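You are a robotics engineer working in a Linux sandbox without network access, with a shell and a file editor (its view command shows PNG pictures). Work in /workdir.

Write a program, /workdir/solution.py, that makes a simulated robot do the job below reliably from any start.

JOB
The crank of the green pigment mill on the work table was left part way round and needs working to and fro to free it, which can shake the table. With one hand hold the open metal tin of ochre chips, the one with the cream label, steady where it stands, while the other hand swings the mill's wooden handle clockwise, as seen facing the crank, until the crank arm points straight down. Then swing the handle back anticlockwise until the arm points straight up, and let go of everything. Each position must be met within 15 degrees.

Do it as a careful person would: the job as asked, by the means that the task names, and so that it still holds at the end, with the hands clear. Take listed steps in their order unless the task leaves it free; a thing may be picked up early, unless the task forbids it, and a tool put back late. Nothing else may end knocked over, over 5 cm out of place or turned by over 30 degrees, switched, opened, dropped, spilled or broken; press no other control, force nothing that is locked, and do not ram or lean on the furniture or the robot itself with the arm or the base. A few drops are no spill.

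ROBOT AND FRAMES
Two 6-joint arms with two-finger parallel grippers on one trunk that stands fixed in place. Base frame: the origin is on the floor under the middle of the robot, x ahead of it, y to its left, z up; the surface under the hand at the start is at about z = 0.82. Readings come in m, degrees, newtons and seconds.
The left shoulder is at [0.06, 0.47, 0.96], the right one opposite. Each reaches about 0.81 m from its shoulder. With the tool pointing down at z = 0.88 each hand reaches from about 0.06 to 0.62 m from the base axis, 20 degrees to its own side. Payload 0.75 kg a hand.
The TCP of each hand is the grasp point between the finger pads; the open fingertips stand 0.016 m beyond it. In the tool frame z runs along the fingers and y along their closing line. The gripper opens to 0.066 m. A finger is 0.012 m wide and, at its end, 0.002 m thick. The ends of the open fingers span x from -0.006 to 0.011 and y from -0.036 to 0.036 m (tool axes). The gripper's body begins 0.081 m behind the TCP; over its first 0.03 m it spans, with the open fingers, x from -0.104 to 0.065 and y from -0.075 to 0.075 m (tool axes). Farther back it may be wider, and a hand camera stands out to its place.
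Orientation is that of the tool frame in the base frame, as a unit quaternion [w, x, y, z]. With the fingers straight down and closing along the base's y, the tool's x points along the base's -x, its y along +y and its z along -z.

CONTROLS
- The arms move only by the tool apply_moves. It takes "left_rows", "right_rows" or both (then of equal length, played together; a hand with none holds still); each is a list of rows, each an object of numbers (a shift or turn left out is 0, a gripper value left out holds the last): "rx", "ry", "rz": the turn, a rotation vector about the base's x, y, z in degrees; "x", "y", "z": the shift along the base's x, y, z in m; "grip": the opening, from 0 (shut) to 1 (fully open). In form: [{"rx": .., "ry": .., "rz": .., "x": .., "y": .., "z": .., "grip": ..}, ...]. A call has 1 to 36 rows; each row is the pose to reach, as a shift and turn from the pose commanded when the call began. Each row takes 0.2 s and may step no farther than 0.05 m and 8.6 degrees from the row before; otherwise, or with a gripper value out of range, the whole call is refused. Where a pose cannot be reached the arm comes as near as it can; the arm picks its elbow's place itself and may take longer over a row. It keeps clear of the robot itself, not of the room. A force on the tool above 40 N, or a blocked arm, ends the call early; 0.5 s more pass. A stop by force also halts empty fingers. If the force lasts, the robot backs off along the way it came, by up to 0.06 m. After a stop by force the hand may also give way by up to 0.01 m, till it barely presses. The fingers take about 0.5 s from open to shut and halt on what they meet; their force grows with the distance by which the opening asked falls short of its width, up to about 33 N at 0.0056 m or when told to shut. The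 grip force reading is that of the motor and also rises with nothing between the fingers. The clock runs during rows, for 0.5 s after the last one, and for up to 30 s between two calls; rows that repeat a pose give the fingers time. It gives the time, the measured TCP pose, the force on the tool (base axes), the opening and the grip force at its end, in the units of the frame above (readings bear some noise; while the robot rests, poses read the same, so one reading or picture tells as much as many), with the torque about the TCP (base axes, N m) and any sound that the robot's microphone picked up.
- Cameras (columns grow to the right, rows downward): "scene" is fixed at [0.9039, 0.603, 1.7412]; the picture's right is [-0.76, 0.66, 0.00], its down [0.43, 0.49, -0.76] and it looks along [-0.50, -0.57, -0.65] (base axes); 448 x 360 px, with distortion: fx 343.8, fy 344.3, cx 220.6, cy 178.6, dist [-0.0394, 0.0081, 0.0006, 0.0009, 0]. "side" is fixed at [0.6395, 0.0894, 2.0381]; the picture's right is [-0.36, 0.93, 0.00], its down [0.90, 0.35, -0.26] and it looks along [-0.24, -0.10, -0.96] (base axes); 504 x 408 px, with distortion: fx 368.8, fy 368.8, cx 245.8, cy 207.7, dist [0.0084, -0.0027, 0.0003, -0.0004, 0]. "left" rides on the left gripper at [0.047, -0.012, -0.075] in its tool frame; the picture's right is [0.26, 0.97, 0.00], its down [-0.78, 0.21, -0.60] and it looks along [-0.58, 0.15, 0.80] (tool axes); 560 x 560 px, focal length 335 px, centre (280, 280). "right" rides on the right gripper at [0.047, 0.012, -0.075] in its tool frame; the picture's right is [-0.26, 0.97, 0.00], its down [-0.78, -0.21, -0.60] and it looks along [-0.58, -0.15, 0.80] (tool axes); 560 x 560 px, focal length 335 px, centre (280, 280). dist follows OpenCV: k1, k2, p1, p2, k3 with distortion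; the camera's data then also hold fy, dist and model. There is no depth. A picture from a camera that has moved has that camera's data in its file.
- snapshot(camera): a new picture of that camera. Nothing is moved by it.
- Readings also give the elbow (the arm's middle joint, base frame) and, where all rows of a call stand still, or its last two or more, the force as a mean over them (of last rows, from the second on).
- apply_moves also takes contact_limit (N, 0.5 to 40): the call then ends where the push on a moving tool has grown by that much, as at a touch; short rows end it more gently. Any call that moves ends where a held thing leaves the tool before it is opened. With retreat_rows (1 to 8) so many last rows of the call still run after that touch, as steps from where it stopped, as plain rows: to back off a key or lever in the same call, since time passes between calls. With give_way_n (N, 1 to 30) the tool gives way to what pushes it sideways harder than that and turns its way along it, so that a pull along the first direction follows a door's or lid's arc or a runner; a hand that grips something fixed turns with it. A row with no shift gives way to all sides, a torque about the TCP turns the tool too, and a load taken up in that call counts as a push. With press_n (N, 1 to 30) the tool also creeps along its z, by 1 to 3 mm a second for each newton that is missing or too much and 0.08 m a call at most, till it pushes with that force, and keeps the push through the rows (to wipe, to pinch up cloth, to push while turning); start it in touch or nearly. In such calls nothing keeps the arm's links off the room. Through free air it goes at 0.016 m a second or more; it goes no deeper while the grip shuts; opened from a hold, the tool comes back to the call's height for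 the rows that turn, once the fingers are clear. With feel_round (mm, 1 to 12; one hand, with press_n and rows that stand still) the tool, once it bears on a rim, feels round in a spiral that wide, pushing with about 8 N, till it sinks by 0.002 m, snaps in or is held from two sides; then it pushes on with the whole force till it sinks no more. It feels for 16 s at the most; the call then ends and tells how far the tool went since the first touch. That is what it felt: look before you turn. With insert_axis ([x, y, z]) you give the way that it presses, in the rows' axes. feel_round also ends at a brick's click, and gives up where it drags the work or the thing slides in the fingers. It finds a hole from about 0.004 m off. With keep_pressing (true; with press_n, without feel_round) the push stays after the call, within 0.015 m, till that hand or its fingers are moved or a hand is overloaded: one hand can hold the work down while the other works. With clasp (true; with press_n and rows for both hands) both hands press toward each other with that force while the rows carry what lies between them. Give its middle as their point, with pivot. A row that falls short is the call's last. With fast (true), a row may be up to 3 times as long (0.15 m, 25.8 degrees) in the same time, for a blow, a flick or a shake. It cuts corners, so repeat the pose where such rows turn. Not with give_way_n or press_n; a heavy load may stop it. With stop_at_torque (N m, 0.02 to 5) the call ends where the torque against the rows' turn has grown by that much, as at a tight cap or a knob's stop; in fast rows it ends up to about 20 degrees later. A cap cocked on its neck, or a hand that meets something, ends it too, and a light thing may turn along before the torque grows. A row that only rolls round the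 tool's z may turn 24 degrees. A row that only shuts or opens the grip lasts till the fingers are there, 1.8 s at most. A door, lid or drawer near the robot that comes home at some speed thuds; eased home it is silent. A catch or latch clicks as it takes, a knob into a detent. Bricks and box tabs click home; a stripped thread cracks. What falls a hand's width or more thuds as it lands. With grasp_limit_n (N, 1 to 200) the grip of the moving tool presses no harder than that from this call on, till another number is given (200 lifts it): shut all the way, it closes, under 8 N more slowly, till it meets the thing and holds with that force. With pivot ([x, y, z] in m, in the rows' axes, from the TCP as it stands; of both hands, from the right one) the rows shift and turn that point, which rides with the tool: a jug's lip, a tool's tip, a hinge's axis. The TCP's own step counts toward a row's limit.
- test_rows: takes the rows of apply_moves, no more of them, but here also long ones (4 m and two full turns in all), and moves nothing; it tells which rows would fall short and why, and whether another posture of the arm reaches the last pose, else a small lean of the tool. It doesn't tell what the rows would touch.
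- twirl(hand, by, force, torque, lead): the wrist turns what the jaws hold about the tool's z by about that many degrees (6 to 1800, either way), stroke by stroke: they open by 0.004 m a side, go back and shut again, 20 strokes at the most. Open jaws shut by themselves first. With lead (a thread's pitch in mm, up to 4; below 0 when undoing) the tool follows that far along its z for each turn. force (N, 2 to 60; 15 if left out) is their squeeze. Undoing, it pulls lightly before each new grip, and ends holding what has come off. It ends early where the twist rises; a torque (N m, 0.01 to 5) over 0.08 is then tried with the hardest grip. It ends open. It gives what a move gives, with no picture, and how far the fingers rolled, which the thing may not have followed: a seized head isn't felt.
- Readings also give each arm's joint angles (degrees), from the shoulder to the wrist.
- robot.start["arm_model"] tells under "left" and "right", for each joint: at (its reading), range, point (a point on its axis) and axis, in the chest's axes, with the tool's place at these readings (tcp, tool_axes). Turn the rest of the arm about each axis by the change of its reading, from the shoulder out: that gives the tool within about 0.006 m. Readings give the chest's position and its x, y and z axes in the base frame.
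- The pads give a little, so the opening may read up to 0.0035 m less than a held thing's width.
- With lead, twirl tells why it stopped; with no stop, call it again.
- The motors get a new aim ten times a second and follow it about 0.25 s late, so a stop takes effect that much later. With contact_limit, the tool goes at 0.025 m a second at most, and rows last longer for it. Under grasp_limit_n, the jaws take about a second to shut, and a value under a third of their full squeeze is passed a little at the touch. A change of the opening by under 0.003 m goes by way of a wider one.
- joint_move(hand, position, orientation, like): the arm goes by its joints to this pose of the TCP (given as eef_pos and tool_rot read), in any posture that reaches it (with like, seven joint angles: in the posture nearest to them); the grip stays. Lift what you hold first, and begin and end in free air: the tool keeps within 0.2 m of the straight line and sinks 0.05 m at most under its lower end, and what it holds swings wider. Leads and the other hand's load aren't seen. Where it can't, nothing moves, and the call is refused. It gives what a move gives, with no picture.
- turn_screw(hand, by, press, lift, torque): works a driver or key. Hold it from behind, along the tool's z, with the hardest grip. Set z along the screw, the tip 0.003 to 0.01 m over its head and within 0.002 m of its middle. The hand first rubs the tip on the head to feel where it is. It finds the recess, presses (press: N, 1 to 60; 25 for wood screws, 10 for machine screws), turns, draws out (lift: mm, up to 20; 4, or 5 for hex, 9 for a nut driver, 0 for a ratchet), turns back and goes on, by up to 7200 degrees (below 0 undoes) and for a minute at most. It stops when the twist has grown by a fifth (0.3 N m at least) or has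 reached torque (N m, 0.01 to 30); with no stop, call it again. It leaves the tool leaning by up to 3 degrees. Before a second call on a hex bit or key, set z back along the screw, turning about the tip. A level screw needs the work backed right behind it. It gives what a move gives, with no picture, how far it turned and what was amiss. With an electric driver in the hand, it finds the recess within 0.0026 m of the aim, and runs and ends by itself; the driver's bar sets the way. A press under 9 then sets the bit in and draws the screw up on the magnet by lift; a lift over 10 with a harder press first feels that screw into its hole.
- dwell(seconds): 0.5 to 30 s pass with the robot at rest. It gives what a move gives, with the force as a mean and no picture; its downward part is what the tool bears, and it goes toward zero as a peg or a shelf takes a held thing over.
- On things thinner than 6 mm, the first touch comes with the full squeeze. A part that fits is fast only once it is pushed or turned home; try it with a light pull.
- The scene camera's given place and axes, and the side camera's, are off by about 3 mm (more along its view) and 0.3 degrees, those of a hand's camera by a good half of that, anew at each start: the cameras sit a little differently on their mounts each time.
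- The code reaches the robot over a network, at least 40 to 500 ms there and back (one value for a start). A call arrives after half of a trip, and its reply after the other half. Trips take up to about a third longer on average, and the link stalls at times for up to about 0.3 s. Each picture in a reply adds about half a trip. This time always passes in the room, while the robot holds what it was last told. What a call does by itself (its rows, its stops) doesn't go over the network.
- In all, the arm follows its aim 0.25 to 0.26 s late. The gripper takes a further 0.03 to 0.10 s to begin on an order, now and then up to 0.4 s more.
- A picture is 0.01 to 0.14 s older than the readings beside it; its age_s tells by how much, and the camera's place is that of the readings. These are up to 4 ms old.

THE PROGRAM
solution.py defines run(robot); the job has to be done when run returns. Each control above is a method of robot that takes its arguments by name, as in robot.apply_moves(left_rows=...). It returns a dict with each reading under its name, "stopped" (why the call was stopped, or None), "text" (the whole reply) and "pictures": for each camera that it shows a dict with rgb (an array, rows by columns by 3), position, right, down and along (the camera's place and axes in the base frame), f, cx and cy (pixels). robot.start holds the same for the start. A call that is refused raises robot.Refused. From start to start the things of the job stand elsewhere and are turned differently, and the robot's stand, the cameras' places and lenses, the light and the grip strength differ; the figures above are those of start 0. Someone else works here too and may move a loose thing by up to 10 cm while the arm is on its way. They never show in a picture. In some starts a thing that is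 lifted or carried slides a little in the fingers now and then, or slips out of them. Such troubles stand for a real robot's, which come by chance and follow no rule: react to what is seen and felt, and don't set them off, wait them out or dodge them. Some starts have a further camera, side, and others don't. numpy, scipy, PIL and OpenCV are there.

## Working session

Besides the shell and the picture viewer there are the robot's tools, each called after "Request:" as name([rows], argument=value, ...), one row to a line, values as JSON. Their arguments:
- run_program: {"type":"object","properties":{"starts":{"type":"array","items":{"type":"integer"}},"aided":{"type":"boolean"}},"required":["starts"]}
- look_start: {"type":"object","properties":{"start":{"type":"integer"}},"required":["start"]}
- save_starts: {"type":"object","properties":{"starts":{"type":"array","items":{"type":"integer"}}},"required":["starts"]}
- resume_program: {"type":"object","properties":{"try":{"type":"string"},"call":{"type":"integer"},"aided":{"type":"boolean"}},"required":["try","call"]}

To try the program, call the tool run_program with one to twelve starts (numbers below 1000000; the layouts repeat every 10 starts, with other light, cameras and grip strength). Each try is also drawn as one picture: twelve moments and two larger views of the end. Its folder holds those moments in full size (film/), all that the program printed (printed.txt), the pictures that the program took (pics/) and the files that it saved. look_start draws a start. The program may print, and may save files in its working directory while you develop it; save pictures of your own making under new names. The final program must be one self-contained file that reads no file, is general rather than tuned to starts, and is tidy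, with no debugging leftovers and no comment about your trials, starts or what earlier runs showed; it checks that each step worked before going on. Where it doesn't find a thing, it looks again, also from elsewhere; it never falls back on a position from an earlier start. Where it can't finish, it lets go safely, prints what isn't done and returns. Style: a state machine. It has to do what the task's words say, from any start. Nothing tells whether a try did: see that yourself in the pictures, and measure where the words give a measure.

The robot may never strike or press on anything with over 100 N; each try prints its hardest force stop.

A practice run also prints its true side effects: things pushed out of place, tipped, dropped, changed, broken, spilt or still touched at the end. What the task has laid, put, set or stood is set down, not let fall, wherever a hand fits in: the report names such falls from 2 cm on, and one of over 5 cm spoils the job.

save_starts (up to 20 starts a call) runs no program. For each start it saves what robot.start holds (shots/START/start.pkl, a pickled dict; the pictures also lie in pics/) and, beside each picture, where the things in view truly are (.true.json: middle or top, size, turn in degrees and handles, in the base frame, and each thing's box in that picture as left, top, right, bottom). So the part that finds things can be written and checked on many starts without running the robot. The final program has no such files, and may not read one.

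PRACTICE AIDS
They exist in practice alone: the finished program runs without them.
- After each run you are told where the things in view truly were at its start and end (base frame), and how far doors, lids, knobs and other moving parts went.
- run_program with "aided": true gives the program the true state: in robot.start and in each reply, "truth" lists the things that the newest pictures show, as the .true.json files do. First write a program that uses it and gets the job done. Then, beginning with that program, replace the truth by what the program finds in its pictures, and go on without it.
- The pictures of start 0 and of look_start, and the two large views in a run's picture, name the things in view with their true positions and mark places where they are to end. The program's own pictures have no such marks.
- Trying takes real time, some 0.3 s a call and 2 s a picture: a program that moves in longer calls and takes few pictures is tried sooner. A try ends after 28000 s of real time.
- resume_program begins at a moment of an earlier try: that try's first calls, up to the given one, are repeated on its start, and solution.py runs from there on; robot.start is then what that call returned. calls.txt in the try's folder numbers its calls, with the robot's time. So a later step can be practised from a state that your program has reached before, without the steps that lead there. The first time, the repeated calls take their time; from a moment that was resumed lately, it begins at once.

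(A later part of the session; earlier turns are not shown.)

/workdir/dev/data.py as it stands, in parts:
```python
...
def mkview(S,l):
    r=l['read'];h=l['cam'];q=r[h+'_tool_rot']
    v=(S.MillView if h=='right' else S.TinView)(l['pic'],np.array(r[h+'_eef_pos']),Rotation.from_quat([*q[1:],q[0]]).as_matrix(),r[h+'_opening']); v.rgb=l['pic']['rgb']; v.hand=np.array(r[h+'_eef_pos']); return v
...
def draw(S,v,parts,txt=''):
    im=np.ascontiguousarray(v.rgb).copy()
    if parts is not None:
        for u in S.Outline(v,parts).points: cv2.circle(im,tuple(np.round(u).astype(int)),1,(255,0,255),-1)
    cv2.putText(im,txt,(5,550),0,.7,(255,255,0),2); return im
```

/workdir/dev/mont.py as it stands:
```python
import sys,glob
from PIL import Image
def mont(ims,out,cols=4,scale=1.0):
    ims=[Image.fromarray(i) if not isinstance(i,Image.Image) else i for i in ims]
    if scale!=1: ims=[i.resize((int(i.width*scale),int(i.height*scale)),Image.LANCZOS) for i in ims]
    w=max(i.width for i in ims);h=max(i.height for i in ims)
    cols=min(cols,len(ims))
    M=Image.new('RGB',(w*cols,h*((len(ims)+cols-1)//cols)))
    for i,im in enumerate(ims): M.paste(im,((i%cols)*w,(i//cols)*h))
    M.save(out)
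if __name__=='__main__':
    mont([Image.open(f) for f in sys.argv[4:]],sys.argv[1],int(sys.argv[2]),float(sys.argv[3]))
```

```bash
cd /workdir; cut -c1-190 runs/009_start6/trace.txt | sed -n '/STATE find_tin/,$p' | head -70
```

```text
STATE find_tin
   l t 21.9 p [0.2779, 0.2752, 1.1585] F [-8.4, 8.8, -11.3] M [0.24, 0.41, -0.04] op 0.0661 0.1 q [ 42 -10   0  82   0 108  42] 
     true tin [0.397, 0.154, 0.862] 173.0 0 [0.82, 0.905]
     tin #6 0.74 [386.1 139.4 916.5] [-0.   0.1]
STATE hover_over_tin
   l t 24.9 p [0.3616, 0.114, 1.0247] F [-12.9, 15.6, -6.2] M [0.38, 0.26, 0.04] op 0.0661 0.1 q [50 22  0 66  0 93  4] 
   l t 26.0 p [0.3613, 0.1125, 1.0249] F [-12.2, 15.2, -5.5] M [0.26, 0.36, 0.03] op 0.0409 0.1 q [50 22  0 66  0 92  4] 
     true tin [0.397, 0.154, 0.862] 173.0 0 [0.82, 0.905]
     tin #7 0.86 [394.4 146.4 902.7] [-1.1  0.3]
   l t 28.1 p [0.3726, 0.119, 0.9554] F [1.6, -3.2, 6.7] M [0.36, 0.16, -0.02] op 0.0409 0.1 q [48 23  0 78  1 77  3] 
     true tin [0.397, 0.154, 0.862] 173.0 0 [0.82, 0.905]
     tin #8 0.90 [395.  149.5 903.6] [-1.9  0.5]
   l t 29.6 p [0.3704, 0.1263, 0.9419] F [8.0, -8.5, 5.1] M [0.38, 0.22, -0.01] op 0.0409 0.1 q [47 23  0 81  1 76  3] 
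     true tin [0.397, 0.154, 0.862] 173.0 0 [0.82, 0.905]
     tin #9 0.90 [395.1 150.2 904.2] [-1.9  0.6]
   l t 31.1 p [0.3702, 0.1261, 0.9414] F [4.1, -5.4, -2.2] M [-0.05, -0.2, 0.01] op 0.0409 0.2 q [47 23  0 81  2 76  3] 
     true tin [0.397, 0.154, 0.862] 173.0 0 [0.82, 0.905]
     tin #10 0.90 [395.2 150.  904.4] [-1.9  0.5]
   l t 32.6 p [0.3703, 0.1279, 0.9429] F [5.2, -6.4, -5.5] M [-0.02, 0.13, 0.02] op 0.0409 0.0 q [47 23  0 81  2 76  3] 
     true tin [0.397, 0.154, 0.862] 173.0 0 [0.82, 0.905]
     tin #11 0.90 [395.3 149.8 905.1] [-1.9  0.4]
   l t 34.1 p [0.3714, 0.1275, 0.9495] F [-0.2, 1.4, -9.4] M [-0.15, 0.03, -0.04] op 0.0409 0.1 q [47 22  0 81  2 76  3] 
     true tin [0.397, 0.154, 0.862] 173.0 0 [0.82, 0.905]
     tin #12 0.91 [395.2 149.5 904.9] [-1.9  0.5]
STATE pinch_tin
   l t 36.3 p [0.3728, 0.1205, 0.918] F [2.6, -2.3, 6.6] M [0.28, 0.32, -0.03] op 0.0409 0.0 q [48 23  0 86  1 67  3] 
     true tin [0.397, 0.154, 0.862] 173.0 0 [0.82, 0.905]
     tin #13 0.74 [395.7 151.7 904.9] [-1.6 -1.3]
STATE find_tin
   l t 39.0 p [0.3723, 0.1208, 0.9161] F [-0.2, 0.0, 3.3] M [0.17, 0.13, -0.01] op 0.0409 0.0 q [48 23  0 86  1 67  3] 
   l t 40.9 p [0.3721, 0.1201, 0.9843] F [-0.6, 0.9, -8.8] M [-0.37, -0.18, -0.03] op 0.0409 0.1 q [48 22  0 75  1 82  3] 
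   l t 43.4 p [0.2822, 0.2633, 1.1722] F [-0.6, 0.6, -9.5] M [-0.36, -0.26, -0.09] op 0.0409 0.1 q [ 44  -7   0  76  -2 111  43] 
     true tin [0.395, 0.15, 0.862] 172.0 0 [0.82, 0.905]
     tin #14 0.81 [386.3 131.9 906.3] [-0.5  0.4]
STATE hover_over_tin
   l t 46.2 p [0.3605, 0.1212, 1.0226] F [-11.8, 15.9, -5.8] M [0.42, 0.21, 0.01] op 0.0409 0.1 q [49 20  0 70  2 90  3] 
   l t 47.1 p [0.361, 0.1204, 1.0222] F [-13.4, 15.6, -6.5] M [0.37, 0.21, 0.03] op 0.0409 0.1 q [49 20  0 69  2 90  3] 
     true tin [0.395, 0.15, 0.862] 172.0 0 [0.82, 0.905]
     tin #15 0.86 [392.  142.2 904. ] [-0.7  0.5]
   l t 49.3 p [0.3667, 0.1148, 0.9556] F [2.5, -3.0, 6.9] M [0.26, 0.34, -0.02] op 0.0409 0.1 q [49 23  0 79  1 77  3] 
     true tin [0.395, 0.15, 0.862] 172.0 0 [0.82, 0.905]
     tin #16 0.89 [392.7 145.6 904. ] [-1.9  0.5]
   l t 50.8 p [0.3671, 0.121, 0.9465] F [4.5, -6.0, 6.8] M [0.32, 0.3, -0.04] op 0.0409 0.1 q [48 23  0 80  1 76  3] 
     true tin [0.395, 0.15, 0.862] 172.0 0 [0.82, 0.905]
     tin #17 0.90 [392.5 145.9 904.1] [-1.7  0.7]
STATE pinch_tin
   l t 53.1 p [0.3679, 0.1193, 0.8983] F [2.4, -3.5, 5.8] M [0.39, 0.2, -0.05] op 0.0409 0.0 q [48 25  0 86  2 68  3] 
     true tin [0.395, 0.15, 0.862] 172.0 0 [0.82, 0.905]
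     tin #18 0.89 [393.2 148.  904.6] [-1.8  0.6]
   l t 54.7 p [0.3685, 0.1228, 0.8922] F [2.6, -3.2, 6.6] M [0.4, 0.23, -0.04] op 0.0409 0.1 q [48 26  0 86  2 67  3] 
     true tin [0.395, 0.15, 0.862] 172.0 0 [0.82, 0.905]
     tin #19 0.89 [393.2 148.3 905.2] [-1.9  0.4]
   l t 58.5 p [0.3681, 0.1231, 0.8897] F [0.5, -2.0, 5.1] M [0.25, 0.18, -0.07] op 0.0038 33.1 q [48 26  0 87  2 67  3] 
     true tin [0.391, 0.152, 0.863] 179.0 0 [0.82, 0.905]
     tin #20 None
     true tin [0.391, 0.152, 0.863] 179.0 0 [0.82, 0.905]
     tin #21 None
STATE find_tin
   l t 61.7 p [0.368, 0.1232, 0.8897] F [3.2, -3.6, 2.2] M [0.26, 0.33, 0.02] op 0.0406 0.1 q [48 26  0 87  2 67  3] 
   l t 63.6 p [0.3686, 0.1222, 0.9588] F [-0.6, 0.9, -8.6] M [-0.34, -0.2, -0.03] op 0.0406 0.1 q [48 24  0 76  2 82  3] 
   l t 66.0 p [0.2865, 0.2622, 1.1693] F [-0.7, -0.3, -9.2] M [-0.36, -0.19, -0.09] op 0.0406 0.1 q [ 44  -6   0  76  -2 110  42] 
     true tin [0.391, 0.152, 0.862] 179.0 0 [0.82, 0.905]
     tin #22 0.82 [382.6 134.5 906.6] [-0.5  0.5]
STATE hover_over_tin
   l t 68.9 p [0.3534, 0.124, 1.0263] F [-12.6, 14.3, -6.5] M [0.41, 0.2, 0.04] op 0.0406 0.0 q [49 19  0 71  2 90  4] 
   l t 69.8 p [0.3534, 0.1229, 1.0255] F [-9.5, 12.8, -3.7] M [0.42, 0.19, 0.04] op 0.0406 0.0 q [49 19  0 71  2 90  4] 
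     true tin [0.391, 0.152, 0.862] 179.0 0 [0.82, 0.905]
     tin #23 0.86 [388.  144.  903.5] [-0.8  0.2]
   l t 71.9 p [0.3626, 0.1159, 0.9555] F [3.1, -1.9, 7.3] M [0.24, 0.32, 0.04] op 0.0406 0.0 q [49 22  0 80  1 77  4] 
     true tin [0.391, 0.152, 0.862] 179.0 0 [0.82, 0.905]
```

```bash
cd /workdir/dev; export OMP_NUM_THREADS=1; cat > t8.py <<'E'
import sys,numpy as np,cv2,pickle
import p1_vision as S
from data import *
L=pickle.load(open('../runs/009_start9/log.pkl','rb'))
for i,l in enumerate(L):
    m=[(t['centre'],t['yaw']) for t in l['read'].get('truth',[]) if t['name']=='mortar']
    c=[t['now'] for t in l['read'].get('truth',[]) if t['name']=='mill crank']
    print(i,l['cam'],l['read']['time_s'],l['read']['right_eef_pos'],m,c)
ims=[]
for run,idx in (('009_start4',(16,19,20,22,30,37)),('009_start6',(20,)),('009_start1',(12,))):
    L=pickle.load(open(f'../runs/{run}/log.pkl','rb'))
    for i in idx:
        v=mkview(S,L[i]); im=draw(S,v,None,f'{run}:{i}')
        cs,_=cv2.findContours(v.fingers,cv2.RETR_LIST,cv2.CHAIN_APPROX_SIMPLE); cv2.drawContours(im,cs,-1,(0,255,0),1)
        ims.append(im)
mont(ims,'../pics/a.png',4,0.8)
E
python t8.py; grep -n -A12 "STATE swing_down" ../runs/009_start9/trace.txt | head -3;  grep -E "^   r|STATE|angle" ../runs/009_start9/trace.txt | sed -n '/STATE swing_down/,$p' | cut -c1-170 | head -30
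```

```text
0 right 2.1 [0.4494, -0.2029, 1.1163] [([0.65, -0.096, 0.865], -90.0)] [45.0]
1 right 7.5 [0.6467, -0.2237, 0.9675] [([0.65, -0.096, 0.865], -90.0)] [45.0]
2 right 11.2 [0.6421, -0.2506, 0.9843] [([0.65, -0.096, 0.865], -90.0)] [45.0]
3 right 14.5 [0.6415, -0.2625, 1.045] [([0.65, -0.096, 0.865], -90.0)] [45.0]
4 right 17.9 [0.6356, -0.24, 1.0967] [([0.65, -0.096, 0.865], -90.0)] [45.0]
5 right 21.1 [0.6303, -0.183, 1.1141] [([0.65, -0.096, 0.865], -90.0)] [45.0]
6 left 24.8 [0.6305, -0.1825, 1.115] [([0.65, -0.096, 0.865], -90.0)] [45.0]
7 left 29.1 [0.6304, -0.182, 1.1159] [([0.65, -0.096, 0.865], -90.0)] [45.0]
8 left 31.5 [0.6303, -0.1818, 1.1162] [([0.65, -0.096, 0.865], -90.0)] [45.0]
9 left 34.2 [0.6303, -0.1816, 1.1164] [([0.65, -0.096, 0.865], -90.0)] [45.0]
10 left 36.2 [0.6302, -0.1816, 1.1164] [([0.65, -0.096, 0.865], -90.0)] [45.0]
11 left 40.8 [0.6301, -0.1814, 1.1167] [([0.65, -0.096, 0.865], -90.0)] [45.0]
12 left 40.8 [0.6301, -0.1814, 1.1167] [([0.65, -0.096, 0.865], -90.0)] [45.0]
13 left 49.4 [0.63, -0.1813, 1.1171] [([0.65, -0.096, 0.865], -90.0)] [45.0]
14 left 53.3 [0.63, -0.1812, 1.1172] [([0.65, -0.096, 0.865], -90.0)] [45.0]
15 left 55.8 [0.6299, -0.1812, 1.1173] [([0.65, -0.096, 0.865], -90.0)] [45.0]
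16 left 58.4 [0.6299, -0.1812, 1.1173] [([0.65, -0.096, 0.865], -90.0)] [45.0]
17 left 62.5 [0.6299, -0.1811, 1.1174] [([0.65, -0.096, 0.865], -90.0)] [45.0]
18 right 65.7 [0.6319, -0.2394, 1.0984] [([0.65, -0.096, 0.865], -90.0)] [45.0]
19 right 68.5 [0.6629, -0.2372, 1.0685] [([0.65, -0.096, 0.865], -90.0)] [45.0]
20 right 70.9 [0.6658, -0.2349, 1.0607] [([0.65, -0.096, 0.865], -90.0)] [45.0]
21 left 70.9 [0.6658, -0.2349, 1.0607] [([0.65, -0.096, 0.865], -90.0)] [45.0]
22 left 70.9 [0.6658, -0.2349, 1.0607] [([0.65, -0.096, 0.865], -90.0)] [45.0]
23 right 76.0 [0.7315, -0.2311, 1.0581] [([0.65, -0.096, 0.865], -90.0)] [45.0]
24 right 78.1 [0.733, -0.2342, 1.0595] [([0.65, -0.096, 0.865], -90.0)] [45.0]
25 right 81.8 [0.7333, -0.2358, 1.0599] [([0.65, -0.096, 0.865], -90.0)] [45.0]
26 right 81.8 [0.7333, -0.2358, 1.0599] [([0.65, -0.096, 0.865], -90.0)] [45.0]
27 right 86.2 [0.7357, -0.2593, 1.0263] [([0.65, -0.096, 0.865], -90.0)] [74.6]
28 right 89.4 [0.7373, -0.2635, 0.985] [([0.65, -0.096, 0.865], -90.0)] [104.3]
29 right 92.6 [0.7381, -0.2476, 0.9479] [([0.65, -0.096, 0.865], -90.0)] [133.0]
30 right 96.5 [0.7379, -0.2152, 0.9225] [([0.65, -0.096, 0.865], -90.0)] [162.5]
31 right 99.2 [0.7373, -0.1995, 0.9178] [([0.65, -0.096, 0.865], -90.0)] [174.4]
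32 right 101.6 [0.7374, -0.1907, 0.9163] [([0.65, -0.096, 0.865], -90.0)] [180.7]
33 left 101.6 [0.7374, -0.1907, 0.9163] [([0.65, -0.096, 0.865], -90.0)] [181.0]
34 left 101.6 [0.7374, -0.1907, 0.9163] [([0.65, -0.096, 0.865], -90.0)] [181.1]
35 left 114.7 [0.6727, -0.1975, 0.8994] [([0.644, -0.095, 0.865], -101.0)] [181.2]
36 left 118.6 [0.6721, -0.1972, 0.9001] [([0.644, -0.095, 0.865], -101.0)] [181.2]
37 left 121.2 [0.6719, -0.1971, 0.9004] [([0.644, -0.095, 0.865], -101.0)] [181.2]
38 left 123.2 [0.6718, -0.1971, 0.9004] [([0.644, -0.095, 0.865], -101.0)] [181.2]
39 left 125.1 [0.6717, -0.1971, 0.9007] [([0.644, -0.095, 0.865], -101.0)] [181.2]
40 left 127.0 [0.6718, -0.1971, 0.9012] [([0.644, -0.095, 0.865], -101.0)] [181.2]
41 left 129.0 [0.6717, -0.1971, 0.9014] [([0.644, -0.095, 0.865], -101.0)] [181.2]
42 left 131.7 [0.6716, -0.197, 0.9017] [([0.644, -0.095, 0.865], -101.0)] [181.2]
43 left 139.0 [0.6713, -0.1968, 0.9027] [([0.644, -0.095, 0.865], -101.0)] [181.2]
44 left 143.0 [0.6712, -0.1969, 0.9032] [([0.644, -0.095, 0.865], -101.0)] [181.2]
45 left 145.4 [0.6712, -0.1969, 0.9035] [([0.644, -0.095, 0.865], -101.0)] [181.2]
46 left 148.1 [0.6714, -0.1968, 0.9038] [([0.644, -0.095, 0.865], -101.0)] [181.2]
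47 left 151.4 [0.6714, -0.1968, 0.9042] [([0.644, -0.095, 0.865], -101.0)] [181.2]
48 left 151.4 [0.6714, -0.1968, 0.9042] [([0.644, -0.095, 0.865], -101.0)] [181.2]
49 right 154.7 [0.6395, -0.1847, 0.9502] [([0.644, -0.095, 0.865], -102.0)] [181.2]
50 right 157.5 [0.665, -0.1904, 0.9417] [([0.644, -0.095, 0.865], -102.0)] [181.2]
51 right 160.0 [0.6709, -0.1895, 0.922] [([0.644, -0.095, 0.865], -102.0)] [181.2]
52 left 160.0 [0.6709, -0.1895, 0.922] [([0.644, -0.095, 0.865], -102.0)] [181.2]
53 left 160.0 [0.6709, -0.1895, 0.922] [([0.644, -0.095, 0.865], -102.0)] [181.2]
54 left 169.7 [0.6724, -0.1891, 0.922] [([0.644, -0.095, 0.865], -102.0)] [181.2]
55 left 173.7 [0.6729, -0.1891, 0.9219] [([0.644, -0.095, 0.865], -102.0)] [181.2]
56 left 176.1 [0.6731, -0.1891, 0.9219] [([0.644, -0.095, 0.865], -101.0)] [181.2]
57 left 179.0 [0.6732, -0.1891, 0.9219] [([0.644, -0.095, 0.865], -101.0)] [181.2]
58 left 180.9 [0.6733, -0.189, 0.9219] [([0.644, -0.095, 0.865], -101.0)] [181.2]
59 left 185.5 [0.6734, -0.189, 0.9219] [([0.644, -0.095, 0.865], -101.0)] [181.2]
60 right 187.7 [0.639, -0.1907, 0.9336] [([0.644, -0.095, 0.865], -102.0)] [181.2]
61 right 190.1 [0.6643, -0.1899, 0.9399] [([0.644, -0.095, 0.865], -102.0)] [181.2]
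62 right 192.6 [0.6703, -0.1889, 0.9222] [([0.644, -0.095, 0.865], -102.0)] [181.2]
63 left 192.6 [0.6703, -0.1889, 0.9222] [([0.644, -0.095, 0.865], -102.0)] [181.2]
64 left 192.6 [0.6703, -0.1889, 0.9222] [([0.644, -0.095, 0.865], -102.0)] [181.2]
91:STATE swing_down
92-     angle 45.0 off [1.5 0.  0.4] [45.0]
93-     true crank 45.0
STATE swing_down
     angle 45.0 off [1.5 0.  0.4] [45.0]
   r t 86.2 p [0.7357, -0.2593, 1.0263] F [-19.2, -12.1, 2.8] M [-0.14, -0.16, -0.24] op 0.0221 32.5 q [  30   54    0   54 -116   56   13] 
     angle 74.5 off [ 0.5 -0.3  0.3] [74.5]
   r t 89.4 p [0.7373, -0.2635, 0.985] F [0.4, -3.1, 2.0] M [-0.13, -0.17, -0.21] op 0.0218 32.6 q [  30   55    0   54 -102   52   31] 
     angle 104.5 off [-0.7 -0.7  0.1] [104.1]
   r t 92.6 p [0.7381, -0.2476, 0.9479] F [-18.3, -11.5, 2.3] M [-0.33, -0.14, -0.19] op 0.0218 33.4 q [ 30  55   0  53 -89  45  49] 
     angle 133.5 off [-1.2 -1.3 -0.8] [132.9]
   r t 96.5 p [0.7379, -0.2152, 0.9225] F [-18.9, -10.1, 3.0] M [-0.18, -0.12, -0.4] op 0.0218 33.1 q [ 30  55   0  52 -77  35  66] 
     angle 162.5 off [-1.  -0.8 -2.7] [162.3]
   r t 99.2 p [0.7373, -0.1995, 0.9178] F [-28.5, -13.2, 5.0] M [-0.24, 0.03, -0.18] op 0.0218 32.8 q [ 30  55   0  52 -73  31  73] 
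     angle 174.0 off [-1.  -0.4 -3. ] [174.2]
   r t 101.6 p [0.7374, -0.1907, 0.9163] F [-26.1, -12.7, 4.3] M [-0.17, -0.03, -0.48] op 0.0218 33.1 q [ 30  56   0  51 -71  29  77] 
     angle 180.5 off [-0.4 -0.6 -3.4] [180.6]
STATE find_tin
   r t 106.3 p [0.7388, -0.192, 0.9176] F [-16.6, -11.2, 2.1] M [-0.13, 0.04, -0.12] op 0.0653 0.0 q [ 30  56   0  51 -71  29  76] 
   r t 108.1 p [0.6742, -0.1982, 0.8991] F [20.7, 8.8, -6.8] M [0.23, 0.2, 0.25] op 0.0653 0.1 q [ 32  45   0  76 -92  30 103] 
STATE hover_over_tin
STATE pinch_tin
STATE find_tin
STATE hover_over_tin
STATE pinch_tin
STATE line_up_with_handle
   r t 154.7 p [0.6395, -0.1847, 0.9502] F [17.5, 10.8, -6.0] M [0.17, 0.26, 0.26] op 0.0653 0.1 q [  35   35    0   85 -100   31  111] 
   r t 157.5 p [0.665, -0.1904, 0.9417] F [-16.6, -9.2, 4.6] M [0.0, -0.09, -0.28] op 0.0653 0.2 q [  33   39    0   80 -105   30  115] 
   r t 160.0 p [0.6709, -0.1895, 0.922] F [-18.2, -9.6, 5.1] M [-0.04, -0.11, -0.13] op 0.0653 0.0 q [  33   42    0   79 -105   29  117] 
STATE find_tin
STATE hover_over_tin
STATE pinch_tin
STATE line_up_with_handle
```

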